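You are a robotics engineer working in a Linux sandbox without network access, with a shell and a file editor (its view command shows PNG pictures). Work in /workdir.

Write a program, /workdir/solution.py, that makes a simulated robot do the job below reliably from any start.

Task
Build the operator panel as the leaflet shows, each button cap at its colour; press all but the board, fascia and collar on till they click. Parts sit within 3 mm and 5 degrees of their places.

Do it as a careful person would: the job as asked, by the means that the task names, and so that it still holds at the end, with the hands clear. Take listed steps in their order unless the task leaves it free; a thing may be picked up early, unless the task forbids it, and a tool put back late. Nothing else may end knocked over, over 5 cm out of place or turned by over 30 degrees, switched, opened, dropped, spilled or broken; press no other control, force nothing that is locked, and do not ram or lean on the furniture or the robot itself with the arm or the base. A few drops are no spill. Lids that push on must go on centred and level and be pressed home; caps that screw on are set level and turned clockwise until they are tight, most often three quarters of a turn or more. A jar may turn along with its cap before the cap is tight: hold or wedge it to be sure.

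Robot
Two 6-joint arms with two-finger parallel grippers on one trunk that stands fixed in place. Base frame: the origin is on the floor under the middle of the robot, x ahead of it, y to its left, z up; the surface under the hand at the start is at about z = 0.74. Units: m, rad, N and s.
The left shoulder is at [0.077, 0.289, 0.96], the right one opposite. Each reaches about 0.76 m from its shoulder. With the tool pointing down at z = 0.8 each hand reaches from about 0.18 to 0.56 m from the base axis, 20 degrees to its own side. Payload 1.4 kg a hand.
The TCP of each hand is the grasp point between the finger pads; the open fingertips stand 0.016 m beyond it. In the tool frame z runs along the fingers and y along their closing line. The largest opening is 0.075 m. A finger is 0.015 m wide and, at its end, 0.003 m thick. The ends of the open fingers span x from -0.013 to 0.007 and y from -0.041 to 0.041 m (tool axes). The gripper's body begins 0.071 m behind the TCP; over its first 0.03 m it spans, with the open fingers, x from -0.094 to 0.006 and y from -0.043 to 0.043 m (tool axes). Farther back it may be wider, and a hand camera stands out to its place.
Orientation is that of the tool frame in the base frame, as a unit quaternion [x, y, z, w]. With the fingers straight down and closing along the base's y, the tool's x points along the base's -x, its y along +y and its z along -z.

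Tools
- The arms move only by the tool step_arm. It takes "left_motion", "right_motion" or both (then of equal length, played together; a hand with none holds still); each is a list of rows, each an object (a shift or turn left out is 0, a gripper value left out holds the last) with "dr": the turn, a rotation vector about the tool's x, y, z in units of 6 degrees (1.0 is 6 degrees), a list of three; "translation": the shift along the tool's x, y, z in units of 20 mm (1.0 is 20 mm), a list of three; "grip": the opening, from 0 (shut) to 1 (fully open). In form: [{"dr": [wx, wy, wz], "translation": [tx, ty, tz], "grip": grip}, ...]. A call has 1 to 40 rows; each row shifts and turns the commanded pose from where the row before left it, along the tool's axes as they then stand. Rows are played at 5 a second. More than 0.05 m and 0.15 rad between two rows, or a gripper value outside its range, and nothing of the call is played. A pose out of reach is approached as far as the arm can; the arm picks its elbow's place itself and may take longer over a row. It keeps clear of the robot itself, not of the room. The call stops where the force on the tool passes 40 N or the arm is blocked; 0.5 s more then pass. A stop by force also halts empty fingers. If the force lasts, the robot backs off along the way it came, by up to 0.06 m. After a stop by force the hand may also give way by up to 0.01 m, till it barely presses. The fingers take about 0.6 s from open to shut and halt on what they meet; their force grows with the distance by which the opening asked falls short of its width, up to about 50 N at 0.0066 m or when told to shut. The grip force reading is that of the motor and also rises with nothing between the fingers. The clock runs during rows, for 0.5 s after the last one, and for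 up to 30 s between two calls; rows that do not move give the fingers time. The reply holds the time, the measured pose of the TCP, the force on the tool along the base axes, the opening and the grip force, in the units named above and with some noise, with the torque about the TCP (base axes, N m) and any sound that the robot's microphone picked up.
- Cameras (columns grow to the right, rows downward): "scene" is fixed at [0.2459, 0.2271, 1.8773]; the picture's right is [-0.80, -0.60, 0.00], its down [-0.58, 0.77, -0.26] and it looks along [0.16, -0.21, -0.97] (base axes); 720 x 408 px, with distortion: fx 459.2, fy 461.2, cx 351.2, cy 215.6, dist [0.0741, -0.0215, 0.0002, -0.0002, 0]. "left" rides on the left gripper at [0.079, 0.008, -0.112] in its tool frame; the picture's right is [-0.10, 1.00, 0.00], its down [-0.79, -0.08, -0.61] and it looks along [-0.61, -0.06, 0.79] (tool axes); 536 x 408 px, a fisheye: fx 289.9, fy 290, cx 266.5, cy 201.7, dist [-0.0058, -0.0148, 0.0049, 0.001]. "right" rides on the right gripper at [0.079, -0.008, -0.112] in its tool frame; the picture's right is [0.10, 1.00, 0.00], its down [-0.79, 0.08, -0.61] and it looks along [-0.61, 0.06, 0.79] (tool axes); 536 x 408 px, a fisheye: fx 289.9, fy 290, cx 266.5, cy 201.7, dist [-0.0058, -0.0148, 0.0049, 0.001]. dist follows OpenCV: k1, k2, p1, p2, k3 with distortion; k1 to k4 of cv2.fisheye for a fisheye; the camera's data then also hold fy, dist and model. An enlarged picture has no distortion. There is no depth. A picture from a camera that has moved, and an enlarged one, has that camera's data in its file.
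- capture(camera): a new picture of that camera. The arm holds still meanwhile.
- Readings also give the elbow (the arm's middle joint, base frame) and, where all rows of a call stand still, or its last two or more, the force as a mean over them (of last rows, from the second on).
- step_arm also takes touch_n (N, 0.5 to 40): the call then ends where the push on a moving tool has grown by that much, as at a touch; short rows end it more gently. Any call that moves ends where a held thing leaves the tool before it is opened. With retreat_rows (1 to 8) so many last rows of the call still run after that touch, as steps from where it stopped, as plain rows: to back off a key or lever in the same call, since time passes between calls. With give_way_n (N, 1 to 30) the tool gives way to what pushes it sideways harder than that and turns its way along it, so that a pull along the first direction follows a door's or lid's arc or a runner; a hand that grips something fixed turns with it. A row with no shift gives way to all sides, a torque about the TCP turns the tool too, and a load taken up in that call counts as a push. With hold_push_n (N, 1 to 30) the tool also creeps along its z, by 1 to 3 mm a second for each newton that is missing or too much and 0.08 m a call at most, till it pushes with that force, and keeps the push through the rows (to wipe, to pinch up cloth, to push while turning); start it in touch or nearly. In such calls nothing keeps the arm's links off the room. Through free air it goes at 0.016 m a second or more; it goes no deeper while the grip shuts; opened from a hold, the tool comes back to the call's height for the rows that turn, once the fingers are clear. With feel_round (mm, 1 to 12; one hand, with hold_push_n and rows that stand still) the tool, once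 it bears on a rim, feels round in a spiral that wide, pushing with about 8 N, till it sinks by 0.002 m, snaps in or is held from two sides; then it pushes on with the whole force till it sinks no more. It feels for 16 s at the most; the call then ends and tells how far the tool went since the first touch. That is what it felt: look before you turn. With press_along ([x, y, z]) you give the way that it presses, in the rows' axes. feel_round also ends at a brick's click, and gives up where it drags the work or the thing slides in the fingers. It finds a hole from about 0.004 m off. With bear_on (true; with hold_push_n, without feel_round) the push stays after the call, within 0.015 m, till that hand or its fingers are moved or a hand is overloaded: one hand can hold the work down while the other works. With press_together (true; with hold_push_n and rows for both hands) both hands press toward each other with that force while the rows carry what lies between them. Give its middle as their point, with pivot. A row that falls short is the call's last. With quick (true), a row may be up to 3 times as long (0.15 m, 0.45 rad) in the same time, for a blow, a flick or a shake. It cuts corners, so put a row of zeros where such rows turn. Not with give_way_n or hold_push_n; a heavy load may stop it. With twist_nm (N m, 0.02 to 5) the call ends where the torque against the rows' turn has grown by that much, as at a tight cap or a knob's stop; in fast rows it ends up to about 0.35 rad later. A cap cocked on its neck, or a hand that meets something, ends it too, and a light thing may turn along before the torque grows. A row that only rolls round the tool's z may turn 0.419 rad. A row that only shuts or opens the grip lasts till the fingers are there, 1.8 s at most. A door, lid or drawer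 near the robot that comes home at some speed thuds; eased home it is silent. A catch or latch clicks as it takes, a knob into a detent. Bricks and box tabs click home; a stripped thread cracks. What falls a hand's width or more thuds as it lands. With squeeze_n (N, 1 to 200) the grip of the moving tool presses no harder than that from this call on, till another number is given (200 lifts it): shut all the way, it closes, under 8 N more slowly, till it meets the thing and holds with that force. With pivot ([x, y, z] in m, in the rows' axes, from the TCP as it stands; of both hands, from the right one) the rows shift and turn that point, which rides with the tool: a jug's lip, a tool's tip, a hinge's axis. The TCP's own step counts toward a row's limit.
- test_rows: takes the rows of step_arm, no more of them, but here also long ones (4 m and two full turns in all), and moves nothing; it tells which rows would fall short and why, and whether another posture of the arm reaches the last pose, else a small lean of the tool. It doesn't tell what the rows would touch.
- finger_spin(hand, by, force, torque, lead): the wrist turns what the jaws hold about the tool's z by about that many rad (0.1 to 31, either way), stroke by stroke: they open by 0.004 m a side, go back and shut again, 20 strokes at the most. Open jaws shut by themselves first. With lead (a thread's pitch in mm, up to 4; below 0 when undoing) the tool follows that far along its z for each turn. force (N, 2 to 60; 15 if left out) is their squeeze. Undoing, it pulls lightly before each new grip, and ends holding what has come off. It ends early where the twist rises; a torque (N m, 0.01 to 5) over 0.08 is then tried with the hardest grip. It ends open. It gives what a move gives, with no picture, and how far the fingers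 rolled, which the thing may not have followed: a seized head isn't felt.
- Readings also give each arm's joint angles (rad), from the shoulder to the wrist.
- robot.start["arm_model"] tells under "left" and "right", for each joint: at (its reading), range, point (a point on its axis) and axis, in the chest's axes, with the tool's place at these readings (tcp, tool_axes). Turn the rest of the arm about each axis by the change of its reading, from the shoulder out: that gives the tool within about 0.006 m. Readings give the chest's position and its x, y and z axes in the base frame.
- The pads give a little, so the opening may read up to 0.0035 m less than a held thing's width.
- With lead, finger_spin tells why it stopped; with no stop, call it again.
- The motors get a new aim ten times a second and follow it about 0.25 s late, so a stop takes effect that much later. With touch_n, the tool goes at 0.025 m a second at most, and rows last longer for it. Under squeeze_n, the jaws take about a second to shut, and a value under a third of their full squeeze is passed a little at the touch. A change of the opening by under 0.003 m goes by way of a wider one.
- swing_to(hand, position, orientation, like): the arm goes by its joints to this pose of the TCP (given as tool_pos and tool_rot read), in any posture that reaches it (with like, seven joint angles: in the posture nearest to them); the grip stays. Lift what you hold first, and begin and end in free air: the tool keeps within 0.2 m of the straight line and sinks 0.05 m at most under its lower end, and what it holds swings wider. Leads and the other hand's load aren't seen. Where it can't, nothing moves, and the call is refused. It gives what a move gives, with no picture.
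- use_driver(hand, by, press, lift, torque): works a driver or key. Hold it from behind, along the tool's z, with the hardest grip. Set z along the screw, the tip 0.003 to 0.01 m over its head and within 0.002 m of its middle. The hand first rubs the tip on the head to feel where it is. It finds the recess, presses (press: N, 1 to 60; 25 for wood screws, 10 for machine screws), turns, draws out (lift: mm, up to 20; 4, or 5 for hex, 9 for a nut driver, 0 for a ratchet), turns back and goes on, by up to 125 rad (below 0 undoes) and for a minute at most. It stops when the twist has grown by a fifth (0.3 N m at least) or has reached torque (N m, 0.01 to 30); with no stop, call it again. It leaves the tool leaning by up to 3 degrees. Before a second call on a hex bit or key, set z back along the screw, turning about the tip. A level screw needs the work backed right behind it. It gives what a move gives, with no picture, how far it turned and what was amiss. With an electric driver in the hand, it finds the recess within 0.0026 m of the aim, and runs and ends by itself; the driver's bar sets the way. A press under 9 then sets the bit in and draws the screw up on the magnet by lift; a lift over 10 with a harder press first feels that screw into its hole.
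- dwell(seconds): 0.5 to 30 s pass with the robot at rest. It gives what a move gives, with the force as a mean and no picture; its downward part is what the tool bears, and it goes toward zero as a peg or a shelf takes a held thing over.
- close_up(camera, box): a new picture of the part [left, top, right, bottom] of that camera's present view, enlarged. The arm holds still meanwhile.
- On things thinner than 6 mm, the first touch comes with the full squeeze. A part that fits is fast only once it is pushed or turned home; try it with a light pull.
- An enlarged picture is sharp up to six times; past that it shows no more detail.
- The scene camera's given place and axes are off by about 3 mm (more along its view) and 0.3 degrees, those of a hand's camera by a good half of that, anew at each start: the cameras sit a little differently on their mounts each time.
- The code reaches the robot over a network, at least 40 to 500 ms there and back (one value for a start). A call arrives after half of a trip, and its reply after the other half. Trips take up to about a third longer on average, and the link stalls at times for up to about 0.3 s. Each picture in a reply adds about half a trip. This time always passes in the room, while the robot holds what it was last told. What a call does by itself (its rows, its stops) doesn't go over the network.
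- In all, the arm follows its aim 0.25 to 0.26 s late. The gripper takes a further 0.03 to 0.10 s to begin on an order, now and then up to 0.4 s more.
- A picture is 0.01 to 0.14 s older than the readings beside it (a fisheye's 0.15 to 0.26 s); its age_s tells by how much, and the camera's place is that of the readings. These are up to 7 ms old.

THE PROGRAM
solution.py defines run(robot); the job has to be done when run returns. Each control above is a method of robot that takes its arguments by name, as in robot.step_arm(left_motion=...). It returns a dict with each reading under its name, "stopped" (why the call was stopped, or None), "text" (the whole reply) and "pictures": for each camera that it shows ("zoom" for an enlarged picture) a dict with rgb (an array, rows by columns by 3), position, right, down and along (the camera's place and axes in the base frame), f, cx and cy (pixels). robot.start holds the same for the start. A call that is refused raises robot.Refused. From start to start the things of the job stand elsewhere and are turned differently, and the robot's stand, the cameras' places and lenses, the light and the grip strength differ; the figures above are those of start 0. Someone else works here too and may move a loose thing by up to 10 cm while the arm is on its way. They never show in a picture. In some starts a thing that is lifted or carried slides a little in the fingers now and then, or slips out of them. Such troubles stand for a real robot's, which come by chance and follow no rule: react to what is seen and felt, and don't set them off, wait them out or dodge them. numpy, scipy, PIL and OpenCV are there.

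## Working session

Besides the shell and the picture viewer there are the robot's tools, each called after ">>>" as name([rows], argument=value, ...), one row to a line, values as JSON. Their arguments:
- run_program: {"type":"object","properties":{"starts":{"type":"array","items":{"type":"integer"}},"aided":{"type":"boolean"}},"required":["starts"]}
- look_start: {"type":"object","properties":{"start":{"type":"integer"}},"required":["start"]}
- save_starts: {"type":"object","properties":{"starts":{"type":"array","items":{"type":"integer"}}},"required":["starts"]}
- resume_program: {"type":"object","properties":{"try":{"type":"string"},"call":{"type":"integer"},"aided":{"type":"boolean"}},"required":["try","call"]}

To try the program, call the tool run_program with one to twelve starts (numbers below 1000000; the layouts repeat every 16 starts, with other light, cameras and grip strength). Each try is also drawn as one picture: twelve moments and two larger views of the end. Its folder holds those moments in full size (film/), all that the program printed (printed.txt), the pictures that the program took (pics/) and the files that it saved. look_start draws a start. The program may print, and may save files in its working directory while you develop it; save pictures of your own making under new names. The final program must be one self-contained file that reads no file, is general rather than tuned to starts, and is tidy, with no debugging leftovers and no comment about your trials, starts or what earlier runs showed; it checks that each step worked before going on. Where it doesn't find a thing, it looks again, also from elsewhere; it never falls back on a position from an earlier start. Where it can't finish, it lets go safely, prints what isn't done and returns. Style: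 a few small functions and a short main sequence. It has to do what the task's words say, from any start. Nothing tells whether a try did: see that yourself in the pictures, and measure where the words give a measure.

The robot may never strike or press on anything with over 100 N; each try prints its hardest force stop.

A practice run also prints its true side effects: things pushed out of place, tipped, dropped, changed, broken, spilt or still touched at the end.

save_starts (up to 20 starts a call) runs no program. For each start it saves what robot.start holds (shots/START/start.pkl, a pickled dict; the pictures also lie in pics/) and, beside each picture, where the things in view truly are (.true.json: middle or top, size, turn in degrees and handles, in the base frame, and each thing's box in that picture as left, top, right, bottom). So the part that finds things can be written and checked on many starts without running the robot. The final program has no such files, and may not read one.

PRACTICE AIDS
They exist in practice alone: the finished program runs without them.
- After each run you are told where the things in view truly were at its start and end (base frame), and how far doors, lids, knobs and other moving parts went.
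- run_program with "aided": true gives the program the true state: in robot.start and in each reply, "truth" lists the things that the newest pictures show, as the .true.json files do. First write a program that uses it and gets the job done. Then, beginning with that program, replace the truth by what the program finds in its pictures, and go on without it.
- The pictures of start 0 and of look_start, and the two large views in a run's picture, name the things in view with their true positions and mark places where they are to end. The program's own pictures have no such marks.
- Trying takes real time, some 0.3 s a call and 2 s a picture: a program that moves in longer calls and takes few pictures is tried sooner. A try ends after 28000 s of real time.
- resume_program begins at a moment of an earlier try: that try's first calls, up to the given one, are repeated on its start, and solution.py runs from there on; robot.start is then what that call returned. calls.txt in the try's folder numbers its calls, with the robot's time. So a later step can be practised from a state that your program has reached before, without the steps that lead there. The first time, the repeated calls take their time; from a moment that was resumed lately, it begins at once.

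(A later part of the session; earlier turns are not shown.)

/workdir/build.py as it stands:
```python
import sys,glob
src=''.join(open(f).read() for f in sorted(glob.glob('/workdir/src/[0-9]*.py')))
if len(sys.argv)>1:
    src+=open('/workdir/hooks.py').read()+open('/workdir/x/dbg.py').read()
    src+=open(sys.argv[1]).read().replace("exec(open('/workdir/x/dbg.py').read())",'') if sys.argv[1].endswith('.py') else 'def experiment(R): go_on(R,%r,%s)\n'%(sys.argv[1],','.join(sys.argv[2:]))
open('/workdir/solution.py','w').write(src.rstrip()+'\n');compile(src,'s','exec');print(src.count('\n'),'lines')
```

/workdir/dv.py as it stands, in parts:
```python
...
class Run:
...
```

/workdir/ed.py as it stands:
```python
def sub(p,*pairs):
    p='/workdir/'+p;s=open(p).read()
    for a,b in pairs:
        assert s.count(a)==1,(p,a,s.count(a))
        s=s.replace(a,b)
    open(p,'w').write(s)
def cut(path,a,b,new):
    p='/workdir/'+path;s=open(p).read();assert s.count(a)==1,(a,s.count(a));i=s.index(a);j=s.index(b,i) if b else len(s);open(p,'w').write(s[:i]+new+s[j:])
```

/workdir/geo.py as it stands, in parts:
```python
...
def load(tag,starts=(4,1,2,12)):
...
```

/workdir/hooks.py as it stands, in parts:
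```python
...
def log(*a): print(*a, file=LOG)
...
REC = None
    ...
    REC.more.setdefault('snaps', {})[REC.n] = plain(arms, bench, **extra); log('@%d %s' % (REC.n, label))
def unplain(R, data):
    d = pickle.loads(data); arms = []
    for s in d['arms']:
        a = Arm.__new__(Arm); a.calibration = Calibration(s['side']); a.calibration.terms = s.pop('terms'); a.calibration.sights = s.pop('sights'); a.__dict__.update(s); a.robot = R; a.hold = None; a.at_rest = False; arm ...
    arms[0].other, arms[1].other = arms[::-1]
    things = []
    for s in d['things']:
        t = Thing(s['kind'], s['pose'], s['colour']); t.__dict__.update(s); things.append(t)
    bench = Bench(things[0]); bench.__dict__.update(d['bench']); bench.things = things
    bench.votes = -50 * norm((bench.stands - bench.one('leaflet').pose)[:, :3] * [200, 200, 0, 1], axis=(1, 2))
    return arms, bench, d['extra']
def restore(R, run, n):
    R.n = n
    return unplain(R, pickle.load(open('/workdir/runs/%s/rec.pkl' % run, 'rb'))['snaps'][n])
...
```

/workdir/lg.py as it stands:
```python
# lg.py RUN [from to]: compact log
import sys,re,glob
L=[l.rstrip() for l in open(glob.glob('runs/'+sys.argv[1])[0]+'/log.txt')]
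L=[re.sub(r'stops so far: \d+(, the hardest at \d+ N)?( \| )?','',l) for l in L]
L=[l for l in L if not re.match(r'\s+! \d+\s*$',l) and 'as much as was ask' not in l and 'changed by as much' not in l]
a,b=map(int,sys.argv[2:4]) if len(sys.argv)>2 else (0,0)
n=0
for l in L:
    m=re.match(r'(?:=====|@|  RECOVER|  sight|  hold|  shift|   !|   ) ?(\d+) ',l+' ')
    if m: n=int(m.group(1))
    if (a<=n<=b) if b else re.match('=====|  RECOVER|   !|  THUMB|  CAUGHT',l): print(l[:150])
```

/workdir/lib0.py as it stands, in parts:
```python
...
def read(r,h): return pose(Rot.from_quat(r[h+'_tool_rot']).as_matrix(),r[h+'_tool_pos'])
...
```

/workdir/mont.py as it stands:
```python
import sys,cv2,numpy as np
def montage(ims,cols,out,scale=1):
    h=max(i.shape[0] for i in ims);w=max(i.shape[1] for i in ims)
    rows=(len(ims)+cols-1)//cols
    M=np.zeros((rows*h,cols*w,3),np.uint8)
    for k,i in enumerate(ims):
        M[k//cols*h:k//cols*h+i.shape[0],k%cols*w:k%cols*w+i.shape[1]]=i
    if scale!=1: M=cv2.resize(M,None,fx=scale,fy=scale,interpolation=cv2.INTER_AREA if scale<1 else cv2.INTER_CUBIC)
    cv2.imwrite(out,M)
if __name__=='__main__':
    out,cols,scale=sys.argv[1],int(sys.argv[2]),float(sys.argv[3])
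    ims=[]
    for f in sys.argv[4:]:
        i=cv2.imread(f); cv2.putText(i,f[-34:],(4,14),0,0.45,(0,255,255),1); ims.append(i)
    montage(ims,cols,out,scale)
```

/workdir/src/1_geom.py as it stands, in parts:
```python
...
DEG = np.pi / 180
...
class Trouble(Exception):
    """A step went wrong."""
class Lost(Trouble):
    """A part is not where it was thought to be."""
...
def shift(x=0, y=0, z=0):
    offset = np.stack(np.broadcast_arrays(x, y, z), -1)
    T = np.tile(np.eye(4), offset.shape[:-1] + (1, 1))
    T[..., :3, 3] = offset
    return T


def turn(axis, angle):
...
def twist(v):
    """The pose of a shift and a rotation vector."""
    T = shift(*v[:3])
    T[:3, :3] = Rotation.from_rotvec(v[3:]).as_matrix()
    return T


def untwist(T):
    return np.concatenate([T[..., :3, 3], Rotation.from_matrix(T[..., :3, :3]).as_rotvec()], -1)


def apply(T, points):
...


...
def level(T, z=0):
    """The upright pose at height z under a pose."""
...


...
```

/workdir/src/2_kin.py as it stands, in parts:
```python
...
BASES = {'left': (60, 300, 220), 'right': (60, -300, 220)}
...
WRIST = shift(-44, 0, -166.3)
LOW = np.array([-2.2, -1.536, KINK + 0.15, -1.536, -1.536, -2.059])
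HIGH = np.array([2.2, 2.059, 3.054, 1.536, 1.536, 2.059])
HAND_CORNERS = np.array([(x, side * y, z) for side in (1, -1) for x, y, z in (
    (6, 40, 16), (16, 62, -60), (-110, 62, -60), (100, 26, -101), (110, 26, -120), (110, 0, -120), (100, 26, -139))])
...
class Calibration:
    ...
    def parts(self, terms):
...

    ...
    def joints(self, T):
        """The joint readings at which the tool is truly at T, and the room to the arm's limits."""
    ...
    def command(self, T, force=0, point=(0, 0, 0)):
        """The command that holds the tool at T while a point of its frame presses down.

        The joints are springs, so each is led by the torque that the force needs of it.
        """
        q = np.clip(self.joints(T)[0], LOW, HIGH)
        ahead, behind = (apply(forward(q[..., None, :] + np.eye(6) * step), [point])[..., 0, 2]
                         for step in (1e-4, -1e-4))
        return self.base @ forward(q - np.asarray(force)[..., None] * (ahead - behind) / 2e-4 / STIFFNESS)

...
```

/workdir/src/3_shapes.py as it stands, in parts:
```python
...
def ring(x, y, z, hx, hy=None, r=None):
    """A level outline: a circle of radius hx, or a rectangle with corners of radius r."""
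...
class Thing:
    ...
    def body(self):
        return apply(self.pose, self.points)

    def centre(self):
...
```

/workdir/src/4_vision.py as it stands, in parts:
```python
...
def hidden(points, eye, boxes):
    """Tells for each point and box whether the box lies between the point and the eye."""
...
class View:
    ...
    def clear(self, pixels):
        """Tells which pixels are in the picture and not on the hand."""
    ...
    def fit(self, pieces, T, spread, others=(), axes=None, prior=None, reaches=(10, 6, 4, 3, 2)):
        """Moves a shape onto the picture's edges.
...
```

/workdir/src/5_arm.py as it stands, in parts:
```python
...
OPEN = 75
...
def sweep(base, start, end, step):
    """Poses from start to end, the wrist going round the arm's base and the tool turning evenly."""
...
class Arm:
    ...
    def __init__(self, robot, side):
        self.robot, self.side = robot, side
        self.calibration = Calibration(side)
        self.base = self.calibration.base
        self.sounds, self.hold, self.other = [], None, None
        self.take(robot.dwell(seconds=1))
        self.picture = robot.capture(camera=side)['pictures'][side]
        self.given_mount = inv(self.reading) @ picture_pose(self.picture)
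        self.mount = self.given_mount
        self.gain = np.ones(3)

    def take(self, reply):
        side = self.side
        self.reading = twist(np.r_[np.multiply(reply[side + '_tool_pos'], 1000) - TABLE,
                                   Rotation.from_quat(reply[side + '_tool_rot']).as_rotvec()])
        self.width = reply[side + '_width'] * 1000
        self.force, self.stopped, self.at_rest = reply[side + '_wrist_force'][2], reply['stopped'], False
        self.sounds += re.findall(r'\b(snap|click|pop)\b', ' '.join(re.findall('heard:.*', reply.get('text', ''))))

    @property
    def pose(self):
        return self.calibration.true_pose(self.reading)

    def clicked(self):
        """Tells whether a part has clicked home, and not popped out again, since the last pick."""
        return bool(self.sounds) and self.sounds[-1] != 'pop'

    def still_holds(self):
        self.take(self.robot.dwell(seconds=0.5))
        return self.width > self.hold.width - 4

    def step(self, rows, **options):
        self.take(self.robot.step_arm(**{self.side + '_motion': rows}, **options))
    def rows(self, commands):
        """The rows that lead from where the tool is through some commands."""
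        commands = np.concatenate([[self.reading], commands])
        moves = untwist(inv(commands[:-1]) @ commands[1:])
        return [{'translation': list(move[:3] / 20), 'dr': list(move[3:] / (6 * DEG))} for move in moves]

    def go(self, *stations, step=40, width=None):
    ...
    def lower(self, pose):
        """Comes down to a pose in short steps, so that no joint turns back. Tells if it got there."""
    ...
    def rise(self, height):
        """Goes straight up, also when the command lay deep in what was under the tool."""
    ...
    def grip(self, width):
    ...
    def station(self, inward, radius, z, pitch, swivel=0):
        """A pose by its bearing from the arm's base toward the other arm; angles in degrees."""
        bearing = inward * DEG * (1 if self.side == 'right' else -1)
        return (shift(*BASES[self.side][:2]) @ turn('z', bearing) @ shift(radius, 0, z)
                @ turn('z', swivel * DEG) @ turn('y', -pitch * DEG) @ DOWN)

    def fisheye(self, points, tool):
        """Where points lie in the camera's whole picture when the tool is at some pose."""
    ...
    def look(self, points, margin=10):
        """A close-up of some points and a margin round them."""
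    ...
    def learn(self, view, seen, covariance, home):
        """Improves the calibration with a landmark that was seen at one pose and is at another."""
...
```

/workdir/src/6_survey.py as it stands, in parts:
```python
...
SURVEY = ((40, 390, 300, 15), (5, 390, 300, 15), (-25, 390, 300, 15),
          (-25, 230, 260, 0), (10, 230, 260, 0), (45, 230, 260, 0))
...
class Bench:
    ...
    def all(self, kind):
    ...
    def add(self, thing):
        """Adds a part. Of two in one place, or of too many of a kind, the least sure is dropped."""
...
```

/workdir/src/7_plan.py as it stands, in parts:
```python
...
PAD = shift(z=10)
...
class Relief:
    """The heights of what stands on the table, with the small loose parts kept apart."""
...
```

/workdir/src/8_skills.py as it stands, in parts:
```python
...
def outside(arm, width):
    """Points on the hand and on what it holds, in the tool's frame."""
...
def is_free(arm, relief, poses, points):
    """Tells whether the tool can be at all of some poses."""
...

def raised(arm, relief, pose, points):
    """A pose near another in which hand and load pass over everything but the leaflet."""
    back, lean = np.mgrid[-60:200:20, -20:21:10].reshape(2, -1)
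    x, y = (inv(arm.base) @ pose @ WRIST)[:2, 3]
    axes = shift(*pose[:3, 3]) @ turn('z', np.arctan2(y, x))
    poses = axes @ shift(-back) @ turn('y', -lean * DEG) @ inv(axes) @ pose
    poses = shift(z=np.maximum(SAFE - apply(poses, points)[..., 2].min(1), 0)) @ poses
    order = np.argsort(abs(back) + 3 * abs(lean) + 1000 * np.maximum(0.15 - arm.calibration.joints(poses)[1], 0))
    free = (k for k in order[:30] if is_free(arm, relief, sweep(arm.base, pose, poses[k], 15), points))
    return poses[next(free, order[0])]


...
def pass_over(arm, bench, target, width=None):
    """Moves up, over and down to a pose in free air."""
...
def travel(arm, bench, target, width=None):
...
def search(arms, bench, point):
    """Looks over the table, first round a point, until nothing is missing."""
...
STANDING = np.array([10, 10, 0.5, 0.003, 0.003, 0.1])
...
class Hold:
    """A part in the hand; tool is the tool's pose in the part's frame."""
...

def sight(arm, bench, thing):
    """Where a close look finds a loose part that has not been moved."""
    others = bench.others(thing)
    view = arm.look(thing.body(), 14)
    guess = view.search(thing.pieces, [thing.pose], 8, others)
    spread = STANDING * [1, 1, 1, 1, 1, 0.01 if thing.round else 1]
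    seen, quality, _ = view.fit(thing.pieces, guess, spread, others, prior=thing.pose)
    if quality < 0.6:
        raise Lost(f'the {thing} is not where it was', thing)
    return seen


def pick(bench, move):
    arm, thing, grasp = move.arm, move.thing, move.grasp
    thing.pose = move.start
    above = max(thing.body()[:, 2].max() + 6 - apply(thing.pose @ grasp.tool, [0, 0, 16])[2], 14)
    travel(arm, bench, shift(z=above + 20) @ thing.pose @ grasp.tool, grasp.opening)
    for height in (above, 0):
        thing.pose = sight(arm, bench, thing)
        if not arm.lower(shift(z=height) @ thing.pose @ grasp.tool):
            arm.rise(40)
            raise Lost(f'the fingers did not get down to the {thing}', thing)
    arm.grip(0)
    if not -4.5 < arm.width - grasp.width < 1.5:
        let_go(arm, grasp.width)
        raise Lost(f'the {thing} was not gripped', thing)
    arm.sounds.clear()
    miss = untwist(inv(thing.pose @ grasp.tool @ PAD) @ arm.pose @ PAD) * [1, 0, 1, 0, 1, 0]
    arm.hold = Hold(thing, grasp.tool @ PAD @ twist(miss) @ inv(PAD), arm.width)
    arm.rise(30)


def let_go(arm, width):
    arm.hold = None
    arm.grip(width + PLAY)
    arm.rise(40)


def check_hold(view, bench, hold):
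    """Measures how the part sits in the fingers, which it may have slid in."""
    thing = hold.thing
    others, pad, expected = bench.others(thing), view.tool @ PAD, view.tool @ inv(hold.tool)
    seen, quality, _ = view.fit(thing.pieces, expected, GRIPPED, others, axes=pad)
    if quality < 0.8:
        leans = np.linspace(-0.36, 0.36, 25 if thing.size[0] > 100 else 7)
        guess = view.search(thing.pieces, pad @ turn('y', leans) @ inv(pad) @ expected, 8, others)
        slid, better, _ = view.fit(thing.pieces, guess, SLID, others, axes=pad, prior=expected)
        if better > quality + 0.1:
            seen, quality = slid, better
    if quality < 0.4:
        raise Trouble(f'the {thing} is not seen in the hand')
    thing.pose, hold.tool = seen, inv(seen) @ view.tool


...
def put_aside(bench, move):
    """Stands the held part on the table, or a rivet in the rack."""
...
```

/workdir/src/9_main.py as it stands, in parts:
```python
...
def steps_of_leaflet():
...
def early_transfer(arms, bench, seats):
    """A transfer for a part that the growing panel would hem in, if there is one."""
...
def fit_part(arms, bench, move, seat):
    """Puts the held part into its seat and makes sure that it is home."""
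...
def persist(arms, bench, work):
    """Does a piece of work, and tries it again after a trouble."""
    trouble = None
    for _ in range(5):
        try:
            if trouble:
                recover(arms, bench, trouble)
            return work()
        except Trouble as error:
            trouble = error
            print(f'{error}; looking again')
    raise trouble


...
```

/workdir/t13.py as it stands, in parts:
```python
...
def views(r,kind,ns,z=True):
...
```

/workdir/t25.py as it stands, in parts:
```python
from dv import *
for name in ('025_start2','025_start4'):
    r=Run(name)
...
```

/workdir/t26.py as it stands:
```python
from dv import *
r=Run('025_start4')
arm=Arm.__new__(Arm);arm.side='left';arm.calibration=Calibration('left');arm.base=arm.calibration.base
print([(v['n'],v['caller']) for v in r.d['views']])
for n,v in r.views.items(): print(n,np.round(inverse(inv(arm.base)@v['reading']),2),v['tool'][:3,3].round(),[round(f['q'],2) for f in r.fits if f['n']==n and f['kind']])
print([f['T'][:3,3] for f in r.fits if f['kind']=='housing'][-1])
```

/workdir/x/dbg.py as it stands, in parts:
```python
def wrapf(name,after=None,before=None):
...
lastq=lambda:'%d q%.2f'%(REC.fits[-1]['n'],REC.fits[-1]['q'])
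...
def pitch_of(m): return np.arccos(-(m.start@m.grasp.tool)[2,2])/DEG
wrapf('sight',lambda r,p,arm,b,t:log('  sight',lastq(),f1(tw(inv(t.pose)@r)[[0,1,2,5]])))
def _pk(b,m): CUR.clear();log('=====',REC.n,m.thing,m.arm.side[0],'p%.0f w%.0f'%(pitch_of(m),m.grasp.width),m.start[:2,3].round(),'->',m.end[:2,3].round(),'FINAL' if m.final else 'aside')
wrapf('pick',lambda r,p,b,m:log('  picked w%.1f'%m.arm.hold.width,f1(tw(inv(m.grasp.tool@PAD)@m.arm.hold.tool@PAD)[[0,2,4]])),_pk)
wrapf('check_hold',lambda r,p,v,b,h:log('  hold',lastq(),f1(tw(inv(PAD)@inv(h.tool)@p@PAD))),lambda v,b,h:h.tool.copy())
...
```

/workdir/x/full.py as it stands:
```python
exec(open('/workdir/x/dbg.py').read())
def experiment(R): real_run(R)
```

```bash
cd /workdir; cat >> t26.py <<'E'
home=None
for n,v in r.views.items():
    F=[f for f in r.fits if f['n']==n and f['kind']=='housing']
    if not F: continue
    f=max(F,key=lambda f:f['q'])
    home=level(f['T']) if home is None else home
    arm.calibration.learn(v['reading'],inv(v['tool'])@f['T'],home,f['cov'])
arm.reading=v['reading']
path=sweep(arm.base,arm.pose,arm.station(*SURVEY[0]),40)
print(arm.calibration.terms,arm.calibration.joints(path))
for row in arm.rows(arm.calibration.command(path)): print('%.1f %.3f'%(norm(row['translation'])*20,norm(row['dr'])*6*DEG))
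E
python t26.py | tail -32
```

```text
8 [ 0.79  0.08  1.66  1.4  -0.   -0.  ] [236. 476. 259.] []
11 [ 0.35  0.39  1.28  1.46 -0.   -0.  ] [368. 413. 258.] []
14 [-0.51  0.38  1.12  1.4  -0.01 -0.02] [385. 118. 301.] [np.float64(1.0)]
17 [ 0.17 -0.21  2.5   0.46 -0.57 -0.82] [300. 298. 140.] [np.float64(0.92)]
20 [-0.07  0.32  1.45  1.32 -0.14 -0.7 ] [380. 298. 240.] [np.float64(0.99)]
23 [-0.64  0.25  1.95  1.03 -0.02 -0.71] [266. 173. 142.] [np.float64(0.99)]
26 [-0.06 -0.13  2.17  0.84 -0.08 -0.18] [298. 301. 186.] [np.float64(0.98)]
29 [-0.77  0.41  1.72  0.91  0.02  0.2 ] [275.  63. 140.] [np.float64(0.98)]
32 [-0.68  0.11  2.23  0.31  0.41  0.52] [330. 128. 140.] [np.float64(0.99)]
35 [-0.81  0.57  1.08  1.33  0.24  0.73] [326.   9. 243.] [np.float64(0.99)]
38 [-0.3   0.06  1.76  1.29  0.11  0.8 ] [295. 227. 239.] [np.float64(1.0)]
[396.57 117.27  -0.37]
[ -0.02  -0.02   0.    -0.08   0.03   0.04   0.     0.02  -0.02   0.01  -0.01   0.   -31.14  33.82   0.15  -0.     0.01  -0.03  -0.24   0.04  -0.24  -0.     0.    -0.  ] (array([[-0.33,  0.11,  1.69,  1.3 ,  0.1 ,  0.72],
       [-0.37,  0.16,  1.6 ,  1.31,  0.1 ,  0.63],
       [-0.4 ,  0.21,  1.52,  1.33,  0.09,  0.54],
       [-0.44,  0.27,  1.43,  1.35,  0.08,  0.46],
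       [-0.47,  0.32,  1.33,  1.37,  0.07,  0.38],
       [-0.51,  0.38,  1.22,  1.41,  0.05,  0.29],
       [-0.55,  0.45,  1.1 ,  1.44,  0.04,  0.21],
       [-0.59,  0.52,  0.96,  1.5 ,  0.02,  0.13],
       [-0.63,  0.61,  0.79,  1.56,  0.  ,  0.05],
       [-0.66,  0.75,  0.53,  1.68, -0.02, -0.03]]), array([ 0.24,  0.23,  0.21,  0.19,  0.16,  0.13,  0.09,  0.04, -0.03, -0.14]))
16.9 0.121
17.6 0.121
18.2 0.121
18.8 0.121
19.5 0.121
20.1 0.121
20.8 0.121
21.5 0.121
27.5 0.127
47.3 0.175
```

```bash
cd /workdir; cp -r src old/src_ctx6a; cat > e1.py <<'E'
from ed import *
sub('src/2_kin.py',
("""        q = np.clip(self.joints(T)[0], LOW, HIGH)
""","""        q = self.joints(T)[0]
        q = np.clip(q + np.maximum(LOW[2] - q[..., 2:3], 0) * BENDING, LOW, HIGH)
"""),
("HAND_CORNERS =","BENDING = np.array([0, -0.49, 1, -0.51, 0, 0])\nHAND_CORNERS ="))
sub('src/5_arm.py',
("        self.base = self.calibration.base\n",""),
("""    @property
    def pose(self):""","""    @property
    def base(self):
        return shift(*self.calibration.terms[12:15]) @ self.calibration.base

    @property
    def pose(self):"""),
("""        return [{'translation': list(move[:3] / 20), 'dr': list(move[3:] / (6 * DEG))} for move in moves]
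""","""        parts = 1 + np.maximum(norm(moves[:, :3], axis=1) / 48, norm(moves[:, 3:], axis=1) / 0.145).astype(int)
        return [{'translation': list(move[:3] / 20), 'dr': list(move[3:] / (6 * DEG))}
                for move in np.repeat(moves / parts[:, None], parts, 0)]
"""),
("shift(*BASES[self.side][:2]) @ turn('z', bearing)","shift(*self.base[:2, 3]) @ turn('z', bearing)"))
sub('src/8_skills.py',
('''def raised(arm, relief, pose, points):''','''def drawn_back(arm, pose, back, lean):
    """A pose moved toward the arm's base, with the fingers leaning farther out by some degrees."""
    x, y = (inv(arm.base) @ pose @ WRIST)[:2, 3]
    axes = shift(*pose[:3, 3]) @ turn('z', np.arctan2(y, x))
    return axes @ shift(-back) @ turn('y', -lean * DEG) @ inv(axes) @ pose


def raised(arm, relief, pose, points):'''),
("""    x, y = (inv(arm.base) @ pose @ WRIST)[:2, 3]
    axes = shift(*pose[:3, 3]) @ turn('z', np.arctan2(y, x))
    poses = axes @ shift(-back) @ turn('y', -lean * DEG) @ inv(axes) @ pose
""","""    poses = drawn_back(arm, pose, back, lean)
"""))
cut('src/8_skills.py','def sight(arm','def let_go','''def steepness(eye, thing):
    """The sine of the angle at which a camera looks down on a part."""
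    way = eye - thing.centre()
    return way[..., 2] / norm(way, axis=-1)


def share_shown(eye, thing, others):
    """The share of a part's upper half that no other thing hides."""
    points = apply(thing.pose, np.r_[ring(0, 0, thing.size[2], *thing.size[:2] / 2, 2),
                                     ring(0, 0, thing.size[2] / 2, *thing.size[:2] / 2, 2)])
    covered = [hidden(apply(inv(other.pose), points), apply(inv(other.pose), eye), other.boxes).any(1)
               for other in others]
    return 1 - np.any(covered, 0).mean()


def vantage(arm, bench, thing, hover):
    """The pose nearest to one over a part that shows it unhidden and from well above."""
    back, up, lean = np.mgrid[0:160:20, 0:200:20, 0:-41:-10].reshape(3, -1)
    poses = shift(z=up) @ drawn_back(arm, hover, back, lean)
    eyes, pixels = (poses @ arm.mount)[:, :3, 3], arm.fisheye([thing.centre()], poses)[:, 0]
    good = ((arm.calibration.joints(poses)[1] > 0.03) & (steepness(eyes, thing) > 0.4)
            & ((pixels > (80, 60)) & (pixels < (456, 230))).all(1))
    others = bench.others(thing)
    relief, points = Relief(bench, others), outside(arm, OPEN)
    for k in np.argsort(back + up - 3 * lean):
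        if good[k] and share_shown(eyes[k], thing, others) > 0.7 and (k == 0 or is_free(arm, relief, poses[[k]], points)):
            return poses[k]
    return hover


def sight(arm, bench, thing):
    """Where a close look finds a loose part that has not been moved."""
    others = bench.others(thing)
    if share_shown((arm.pose @ arm.mount)[:3, 3], thing, others) < 0.4:
        return thing.pose
    view = arm.look(thing.body(), 14)
    guess = view.search(thing.pieces, [thing.pose], 8, others)
    spread = STANDING * [1, 1, 1, 1, 1, 0.01 if thing.round else 1]
    seen, quality, _ = view.fit(thing.pieces, guess, spread, others, prior=thing.pose)
    if quality < (0.6 if steepness(view.eye, thing) > 0.3 else 0.4):
        raise Lost(f'the {thing} is not where it was', thing)
    return seen


def come_over(bench, move, height):
    """Looks at a part and brings the open hand over it. Tells if it lies as the transfer needs it."""
    arm, thing, grasp = move.arm, move.thing, move.grasp
    thing.pose = move.start
    lookout = vantage(arm, bench, thing, shift(z=height) @ move.start @ grasp.tool)
    travel(arm, bench, lookout, grasp.opening)
    thing.pose = sight(arm, bench, thing)
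    tool = thing.pose @ grasp.tool
    if norm((thing.pose - move.start)[:2, 3]) > 6 or arm.calibration.joints(tool)[1] < -0.02:
        return False
    if norm((lookout - shift(z=height) @ tool)[:3, 3]) > 12:
        pass_over(arm, bench, shift(z=height) @ tool)
        thing.pose = sight(arm, bench, thing)
    return True


def pick(bench, move):
    """Takes up a part; or tells that it lies otherwise than planned for."""
    arm, thing, grasp = move.arm, move.thing, move.grasp
    above = max(thing.size[2] + 6 - apply(grasp.tool, [0, 0, 16])[2], 14)
    if not come_over(bench, move, above + 20):
        return False
    arm.lower(shift(z=above) @ thing.pose @ grasp.tool)
    thing.pose = sight(arm, bench, thing)
    if not arm.lower(thing.pose @ grasp.tool):
        arm.rise(40)
        raise Lost(f'the fingers did not get down to the {thing}', thing)
    arm.grip(0)
    if not -4.5 < arm.width - grasp.width < 1.5:
        let_go(arm, grasp.width)
        raise Lost(f'the {thing} was not gripped', thing)
    arm.sounds.clear()
    miss = untwist(inv(thing.pose @ grasp.tool @ PAD) @ arm.pose @ PAD) * [1, 0, 1, 0, 1, 0]
    arm.hold = Hold(thing, grasp.tool @ PAD @ twist(miss) @ inv(PAD), arm.width)
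    arm.rise(30)
    return True


''')
sub('src/8_skills.py',
("""    if quality < 0.4:
        raise Trouble(f'the {thing} is not seen in the hand')
    thing.pose, hold.tool = seen, inv(seen) @ view.tool
""","""    thing.pose = seen if quality > 0.4 else expected
    if quality <= 0.4 and steepness(view.eye, thing) > 0.25:
        raise Trouble(f'the {thing} is not seen in the hand')
    hold.tool = inv(thing.pose) @ view.tool
"""))
sub('src/9_main.py',
("""        pick(bench, move)
        put_aside(bench, move)


def fill_seat""","""        if pick(bench, move):
            put_aside(bench, move)


def fill_seat"""),
("""        pick(bench, move)
        if move.final:
            return fit_part(arms, bench, move, seat)
        put_aside(bench, move)
""","""        if pick(bench, move):
            if move.final:
                return fit_part(arms, bench, move, seat)
            put_aside(bench, move)
"""),
("        except Trouble as error:\n            trouble = error","        except (Trouble, arms[0].robot.Refused) as error:\n            trouble = error"))
sub('hooks.py',("a.calibration.sights = s.pop('sights'); ","a.calibration.sights = s.pop('sights'); s.pop('base', None); "))
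sub('x/dbg.py',("wrapf('pick',lambda r,p,b,m:log(","wrapf('pick',lambda r,p,b,m:log('  REPLAN') if not r else log("),
("wrapf('sight',lambda r,p,arm,b,t:log('  sight',lastq(),","wrapf('sight',lambda r,p,arm,b,t:log('  sight',lastq() if r is not t.pose else '%d hidden'%REC.n,'st%.2f'%steepness((arm.pose@arm.mount)[:3,3],t),"))
sub('lg.py',("|  THUMB|","|  REPLAN|  THUMB|"))
E
python e1.py; cat > t26.py <<'E'
from dv import *
import time
src=open('hooks.py').read();exec(src[src.index('def unplain'):src.index('def restore')])
for name,n in (('025_start0',136),('025_start2',135)):
    r=Run(name);arms,bench,_=unplain(None,r.d['snaps'][n]);arm=arms[0]
    move=early_transfer(arms,bench,sum(steps_of_leaflet(),[]));thing=move.thing;thing.pose=move.start
    for k,v in r.views.items():
        if v['caller']=='look<sight' and k<210: print(k,share_shown(v['camera'][:3,3],thing,bench.others(thing)),steepness(v['camera'][:3,3],thing))
    hover=shift(z=38)@move.start@move.grasp.tool;t=time.time()
    p=vantage(arm,bench,thing,hover);print(time.time()-t,(p-hover)[:3,3],np.degrees(np.arccos(-p[2,2])),arm.calibration.joints(p))
E
python t26.py; ls start0/pics shots | head -30
```

```text
139 0.75 0.5404917343773256
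146 0.0 0.40107187479104744
153 0.75 0.545612293823555
160 0.0 0.3937387937609299
167 0.75 0.5191599616169796
173 0.0 0.4010684332982742
180 0.75 0.5458330198539278
187 0.0 0.4106630526652082
194 0.75 0.5249850215963004
200 0.16666666666666663 0.4151953755287183
0.013383626937866211 [0. 0. 0.] 40.000000000000014 (array([-0.48,  1.2 ,  0.76,  0.53,  0.32,  0.43]), np.float64(0.3183026725586325))
139 0.75 0.39451782418484344
0.011710405349731445 [-19.3    5.24  20.  ] 50.00000000000001 (array([-0.3 ,  1.15,  0.84,  0.46,  0.63,  0.73]), np.float64(0.3989602391707771))
shots:
0
1
10
11
12
13
14
15
2
3
4
5
6
7
8
9

start0/pics:
000_left.json
000_left.png
000_right.json
000_right.png
000_scene.json
000_scene.png
```

```bash
cd /workdir; python - <<'E'
from dv import *
import json
ims=[]
for name in ('023_start1','023_start5','025_start13'):
    r=Run(name);seen=set()
    for f in r.fits:
        if f['kind'] in('screen','knob','relay','window') and f['caller']=='sight' and (f['kind'] not in seen) and not(name!='023_start1' and f['kind']!='screen'):
            seen.add(f['kind']);ims.append(r.view(f['n']).rgb[:,:,::-1].copy())
montage(ims,3,'v/a.png',.8)
E
python - <<'E'
import json,glob
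d=json.load(open(glob.glob('/workdir/shots/0/pics/*scene.true.json')[0]))
print(str(d)[:2500])
E
```

```text
{'time_s': 0.0, 'things': [{'name': 'green circuit board', 'centre': [0.572, 0.305, 0.767], 'size': [0.196, 0.128, 0.054], 'yaw': -86.0, 'tilt': 0, 'foot_top_z': [0.74, 0.794], 'box': [179, 235, 270, 331]}, {'name': 'black fascia', 'centre': [0.682, -0.297, 0.747], 'size': [0.24, 0.15, 0.013], 'yaw': -10.0, 'tilt': 0, 'foot_top_z': [0.74, 0.753], 'box': [290, 34, 389, 126]}, {'name': 'yellow collar', 'centre': [0.337, -0.311, 0.744], 'size': [0.044, 0.044, 0.009], 'yaw': -74.0, 'tilt': 0, 'foot_top_z': [0.74, 0.749], 'box': [439, 139, 455, 153]}, {'name': 'orange relay', 'centre': [0.636, 0.043, 0.749], 'size': [0.022, 0.018, 0.019], 'yaw': 2.0, 'tilt': 0, 'foot_top_z': [0.74, 0.759], 'box': [267, 177, 279, 190]}, {'name': 'orange relay', 'centre': [0.401, -0.071, 0.749], 'size': [0.022, 0.018, 0.019], 'yaw': -82.0, 'tilt': 0, 'foot_top_z': [0.74, 0.759], 'box': [368, 196, 379, 208]}, {'name': 'blue screen', 'centre': [0.34, 0.269, 0.747], 'size': [0.072, 0.032, 0.015], 'yaw': -92.0, 'tilt': 0, 'foot_top_z': [0.74, 0.755], 'box': [294, 312, 324, 345]}, {'name': 'grey push rivet', 'centre': [0.343, 0.184, 0.753], 'size': [0.014, 0.014, 0.026], 'yaw': 140.0, 'tilt': 0, 'foot_top_z': [0.74, 0.765], 'box': [327, 294, 333, 301]}, {'name': 'grey push rivet', 'centre': [0.642, -0.003, 0.753], 'size': [0.014, 0.014, 0.026], 'yaw': -161.0, 'tilt': 0, 'foot_top_z': [0.74, 0.765], 'box': [279, 165, 286, 171]}, {'name': 'grey push rivet', 'centre': [0.651, -0.111, 0.753], 'size': [0.014, 0.014, 0.026], 'yaw': 70.0, 'tilt': 0, 'foot_top_z': [0.74, 0.765], 'box': [303, 131, 308, 138]}, {'name': 'grey push rivet', 'centre': [0.654, -0.054, 0.753], 'size': [0.014, 0.014, 0.026],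 'yaw': -81.0, 'tilt': 0, 'foot_top_z': [0.74, 0.765], 'box': [288, 147, 294, 154]}, {'name': 'white glass window', 'centre': [0.49, 0.48, 0.747], 'size': [0.088, 0.048, 0.015], 'yaw': 129.0, 'tilt': 0, 'foot_top_z': [0.74, 0.755], 'box': [188, 344, 213, 385]}, {'name': 'green button cap', 'centre': [0.365, -0.219, 0.748], 'size': [0.018, 0.018, 0.016], 'yaw': 29.0, 'tilt': 0, 'foot_top_z': [0.74, 0.756], 'box': [414, 162, 422, 171]}, {'name': 'blue button cap', 'centre': [0.435, -0.343, 0.748], 'size': [0.018, 0.018, 0.016], 'yaw': 114.0, 'tilt': 0, 'foot_top_z': [0.74, 0.756]}, {'name': 'white button cap', 'centre': [0.349, -0.099, 0.748], 'size': [0.018, 0.018, 0.016], 'yaw': -49.0, 'tilt': 0, 'foot_top_z': [0.74, 0.756], 'box': [392, 202, 400, 211]}, {'name': 'orange button cap', 'centre': [0.3
```

View /workdir/v/a.png

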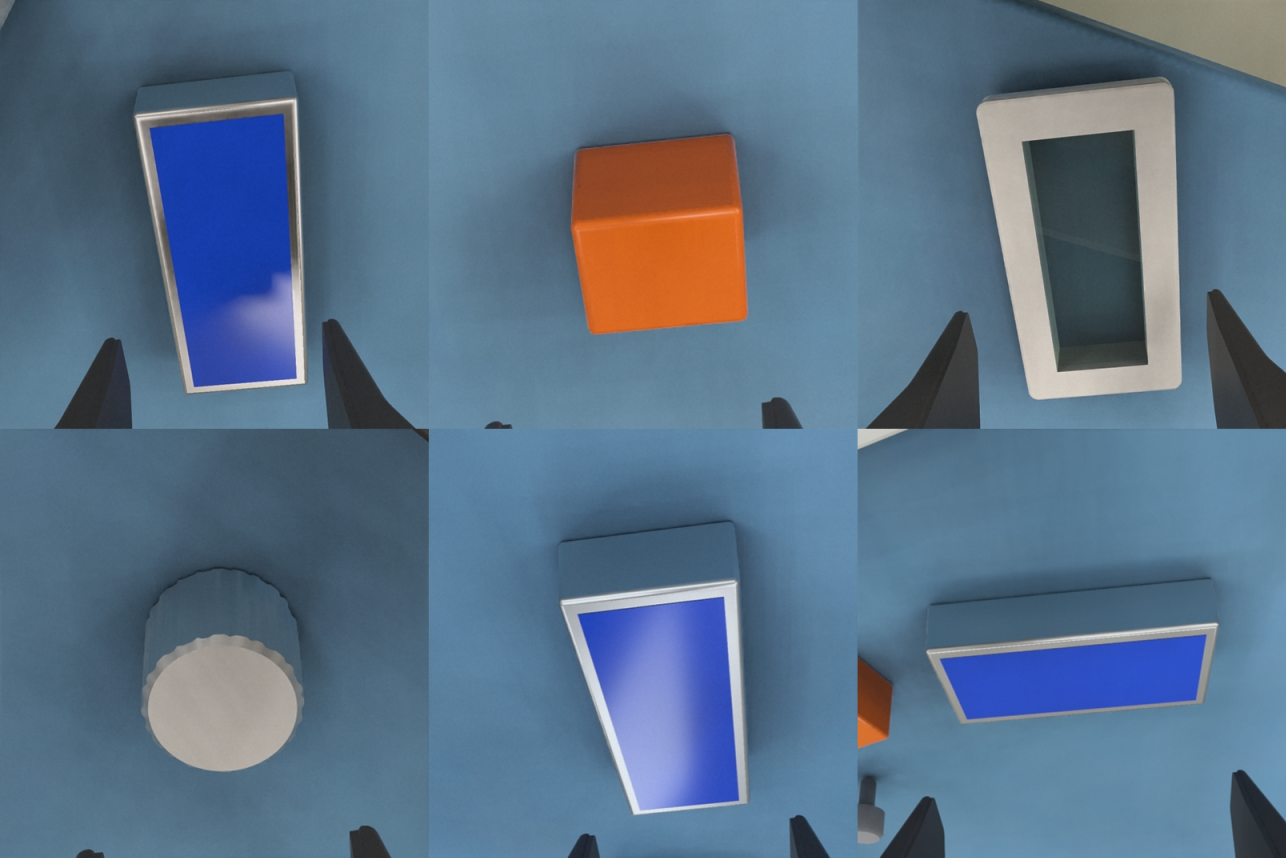

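```bash
cd /workdir; python build.py x/full.py
```

```text
1853 lines
```

>>> run_program(starts=[32,34,36,45])

```text
start 32: the program ran to its end; ended at 1496 s after 954 calls; force stops 0; side effects: none; picture: runs/026_start32/film.png
truly, at the start (base frame, m): green circuit board middle [0.572, 0.305, 0.767], turned -86.0 degrees; black fascia middle [0.682, -0.297, 0.747], turned -10.0 degrees; yellow collar middle [0.337, -0.311, 0.744], turned -74.0 degrees; orange relay middle [0.636, 0.043, 0.749], turned 2.0 degrees; orange relay middle [0.401, -0.071, 0.749], turned -82.0 degrees; blue screen middle [0.34, 0.269, 0.747], turned -92.0 degrees; grey push rivet middle [0.343, 0.184, 0.753], turned 140.0 degrees; grey push rivet middle [0.642, -0.003, 0.753], turned -161.0 degrees; grey push rivet middle [0.651, -0.111, 0.753], turned 70.0 degrees; grey push rivet middle [0.654, -0.054, 0.753], turned -81.0 degrees; white glass window middle [0.49, 0.48, 0.747], turned 129.0 degrees; green button cap middle [0.365, -0.219, 0.748], turned 29.0 degrees; blue button cap middle [0.435, -0.343, 0.748], turned 114.0 degrees; white button cap middle [0.349, -0.099, 0.748], turned -49.0 degrees; orange button cap middle [0.395, -0.131, 0.748], turned -43.0 degrees; yellow button cap middle [0.516, -0.372, 0.748], turned -79.0 degrees
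truly, at the end (base frame, m): green circuit board middle [0.515, 0.05, 0.779], turned -90.0 degrees; black fascia middle [0.515, 0.05, 0.781], turned -90.0 degrees; yellow collar middle [0.533, -0.025, 0.792], turned -5.0 degrees; orange relay middle [0.496, 0.006, 0.768], turned -91.0 degrees; orange relay middle [0.496, 0.098, 0.768], turned -90.0 degrees; blue screen middle [0.537, 0.062, 0.77], turned -90.0 degrees; grey push rivet middle [0.579, 0.158, 0.786], turned 149.0 degrees; grey push rivet middle [0.452, -0.058, 0.786], turned -164.0 degrees; grey push rivet middle [0.453, 0.158, 0.786], turned 103.0 degrees; grey push rivet middle [0.578, -0.058, 0.786], turned -73.0 degrees; white glass window middle [0.537, 0.062, 0.79], turned 90.0 degrees; green button cap middle [0.468, -0.02, 0.797], turned 48.0 degrees; blue button cap middle [0.468, 0.092, 0.797], turned 178.0 degrees; white button cap middle [0.468, 0.064, 0.797], turned -17.0 degrees; orange button cap middle [0.468, 0.036, 0.797], turned -14.0 degrees; yellow button cap middle [0.468, 0.008, 0.797], turned -28.0 degrees
the relay is not where it was; looking again
The panel is built.
calls 954 real 2333 wait 2273

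start 34: the program ran to its end; ended at 495 s after 277 calls; force stops 0; side effects: none; picture: runs/026_start34/film.png
truly, at the start (base frame, m): green circuit board middle [0.676, 0.383, 0.767], turned -85.0 degrees; black fascia middle [0.633, -0.215, 0.747], turned -85.0 degrees; yellow collar middle [0.356, -0.143, 0.744], turned 174.0 degrees; orange relay middle [0.705, 0.183, 0.749], turned 35.0 degrees; orange relay middle [0.384, 0.199, 0.749], turned 119.0 degrees; blue screen middle [0.417, 0.421, 0.747], turned -179.0 degrees; grey push rivet middle [0.459, -0.08, 0.753], turned -63.0 degrees; grey push rivet middle [0.431, -0.181, 0.753], turned 128.0 degrees; grey push rivet middle [0.69, 0.022, 0.753], turned -2.0 degrees; grey push rivet middle [0.568, 0.229, 0.753], turned 88.0 degrees; white glass window middle [0.49, 0.307, 0.747], turned 35.0 degrees; green button cap middle [0.473, -0.306, 0.748], turned -100.0 degrees; blue button cap middle [0.571, -0.442, 0.748], turned 93.0 degrees; white button cap middle [0.416, -0.066, 0.748], turned 96.0 degrees; orange button cap middle [0.382, -0.213, 0.748], turned 32.0 degrees; yellow button cap middle [0.43, -0.281, 0.748], turned -92.0 degrees
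truly, at the end (base frame, m): green circuit board middle [0.566, 0.049, 0.779], turned -90.0 degrees; black fascia middle [0.633, -0.215, 0.747], turned -85.0 degrees; yellow collar middle [0.356, -0.143, 0.744], turned 174.0 degrees; orange relay middle [0.705, 0.183, 0.749], turned 35.0 degrees; orange relay middle [0.546, 0.097, 0.768], turned 90.0 degrees; blue screen middle [0.588, 0.061, 0.77], turned 90.0 degrees; grey push rivet middle [0.459, -0.08, 0.753], turned -63.0 degrees; grey push rivet middle [0.431, -0.181, 0.753], turned 128.0 degrees; grey push rivet middle [0.416, 0.116, 0.756], turned -1.0 degrees; grey push rivet middle [0.568, 0.229, 0.753], turned 88.0 degrees; white glass window middle [0.49, 0.307, 0.747], turned 35.0 degrees; green button cap middle [0.473, -0.306, 0.748], turned -100.0 degrees; blue button cap middle [0.571, -0.442, 0.748], turned 93.0 degrees; white button cap middle [0.416, -0.066, 0.748], turned 96.0 degrees; orange button cap middle [0.382, -0.213, 0.748], turned 32.0 degrees; yellow button cap middle [0.43, -0.281, 0.748], turned -92.0 degrees
no relay can be brought to its place; looking again
no relay can be brought to its place; looking again
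no relay can be brought to its place; looking again
no relay can be brought to its place; looking again
no relay can be brought to its place; looking again
Stopped: no relay can be brought to its place
Not fitted: relay, fascia, rivet, rivet, rivet, rivet, window, cap, cap, cap, cap, cap, cap, knob, knob, collar, mushroom
calls 277 real 610 wait 570

start 36: the program ran to its end; ended at 1711 s after 959 calls; force stops 0; side effects: none; picture: runs/026_start36/film.png
truly, at the start (base frame, m): green circuit board middle [0.47, 0.375, 0.767], turned -90.0 degrees; black fascia middle [0.488, -0.203, 0.747], turned -94.0 degrees; yellow collar middle [0.258, -0.283, 0.744], turned 17.0 degrees; orange relay middle [0.255, 0.406, 0.749], turned 163.0 degrees; orange relay middle [0.574, 0.392, 0.749], turned 119.0 degrees; blue screen middle [0.32, 0.468, 0.747], turned 49.0 degrees; grey push rivet middle [0.22, 0.341, 0.753], turned 147.0 degrees; grey push rivet middle [0.283, 0.205, 0.753], turned -176.0 degrees; grey push rivet middle [0.37, 0.271, 0.753], turned -28.0 degrees; grey push rivet middle [0.291, 0.117, 0.753], turned 32.0 degrees; white glass window middle [0.286, 0.3, 0.747], turned -68.0 degrees; green button cap middle [0.365, -0.095, 0.748], turned -112.0 degrees; blue button cap middle [0.282, -0.382, 0.748], turned 15.0 degrees; white button cap middle [0.284, -0.017, 0.748], turned -47.0 degrees; orange button cap middle [0.37, -0.139, 0.748], turned -69.0 degrees; yellow button cap middle [0.333, -0.186, 0.748], turned 163.0 degrees
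truly, at the end (base frame, m): green circuit board middle [0.416, 0.099, 0.779], turned -90.0 degrees; black fascia middle [0.415, 0.1, 0.781], turned -90.0 degrees; yellow collar middle [0.258, -0.283, 0.744], turned 17.0 degrees; orange relay middle [0.396, 0.147, 0.768], turned 90.0 degrees; orange relay middle [0.397, 0.055, 0.768], turned 89.0 degrees; blue screen middle [0.438, 0.111, 0.77], turned -90.0 degrees; grey push rivet middle [0.352, 0.208, 0.786], turned 115.0 degrees; grey push rivet middle [0.478, 0.208, 0.786], turned -178.0 degrees; grey push rivet middle [0.447, 0.302, 0.753], turned -133.0 degrees; grey push rivet middle [0.352, -0.008, 0.786], turned 14.0 degrees; white glass window middle [0.286, 0.3, 0.747], turned -68.0 degrees; green button cap middle [0.365, -0.095, 0.748], turned -112.0 degrees; blue button cap middle [0.282, -0.382, 0.748], turned 15.0 degrees; white button cap middle [0.284, -0.017, 0.748], turned -47.0 degrees; orange button cap middle [0.37, -0.139, 0.748], turned -69.0 degrees; yellow button cap middle [0.333, -0.186, 0.748], turned 163.0 degrees
the rivet is not where it was; looking again
no rivet can be brought to its place; looking again
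no rivet can be brought to its place; looking again
no rivet can be brought to its place; looking again
no rivet can be brought to its place; looking again
no rivet can be brought to its place; looking again
Stopped: no rivet can be brought to its place
Not fitted: rivet, window, cap, cap, cap, cap, cap, cap, knob, knob, collar, mushroom
calls 959 real 2059 wait 1915

start 45: the program ran to its end; ended at 1721 s after 1108 calls; force stops 0; side effects: none; picture: runs/026_start45/film.png
truly, at the start (base frame, m): green circuit board middle [0.741, 0.467, 0.767], turned -60.0 degrees; black fascia middle [0.688, -0.14, 0.747], turned 74.0 degrees; yellow collar middle [0.417, 0.167, 0.744], turned -162.0 degrees; orange relay middle [0.52, 0.364, 0.749], turned -72.0 degrees; orange relay middle [0.466, 0.517, 0.749], turned -82.0 degrees; blue screen middle [0.512, 0.434, 0.747], turned 89.0 degrees; grey push rivet middle [0.477, 0.273, 0.753], turned 111.0 degrees; grey push rivet middle [0.416, -0.061, 0.753], turned -84.0 degrees; grey push rivet middle [0.577, 0.346, 0.753], turned -159.0 degrees; grey push rivet middle [0.461, 0.022, 0.753], turned 162.0 degrees; white glass window middle [0.426, 0.388, 0.747], turned 102.0 degrees; green button cap middle [0.546, -0.271, 0.748], turned 108.0 degrees; blue button cap middle [0.437, -0.314, 0.748], turned -35.0 degrees; white button cap middle [0.505, -0.02, 0.748], turned 103.0 degrees; orange button cap middle [0.526, -0.149, 0.748], turned 108.0 degrees; yellow button cap middle [0.45, -0.14, 0.748], turned -87.0 degrees
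truly, at the end (base frame, m): green circuit board middle [0.615, 0.15, 0.779], turned -90.0 degrees; black fascia middle [0.614, 0.149, 0.781], turned -90.0 degrees; yellow collar middle [0.634, 0.075, 0.792], turned -153.0 degrees; orange relay middle [0.596, 0.106, 0.768], turned -90.0 degrees; orange relay middle [0.596, 0.198, 0.768], turned -90.0 degrees; blue screen middle [0.637, 0.162, 0.77], turned 90.0 degrees; grey push rivet middle [0.677, 0.258, 0.786], turned 116.0 degrees; grey push rivet middle [0.551, 0.258, 0.786], turned -35.0 degrees; grey push rivet middle [0.552, 0.042, 0.786], turned 163.0 degrees; grey push rivet middle [0.678, 0.042, 0.786], turned 178.0 degrees; white glass window middle [0.636, 0.161, 0.79], turned -90.0 degrees; green button cap middle [0.568, 0.08, 0.797], turned 161.0 degrees; blue button cap middle [0.568, 0.192, 0.797], turned -31.0 degrees; white button cap middle [0.568, 0.164, 0.797], turned 71.0 degrees; orange button cap middle [0.568, 0.136, 0.797], turned 152.0 degrees; yellow button cap middle [0.568, 0.108, 0.797], turned -78.0 degrees
The panel is built.
calls 1108 real 3025 wait 2952
```

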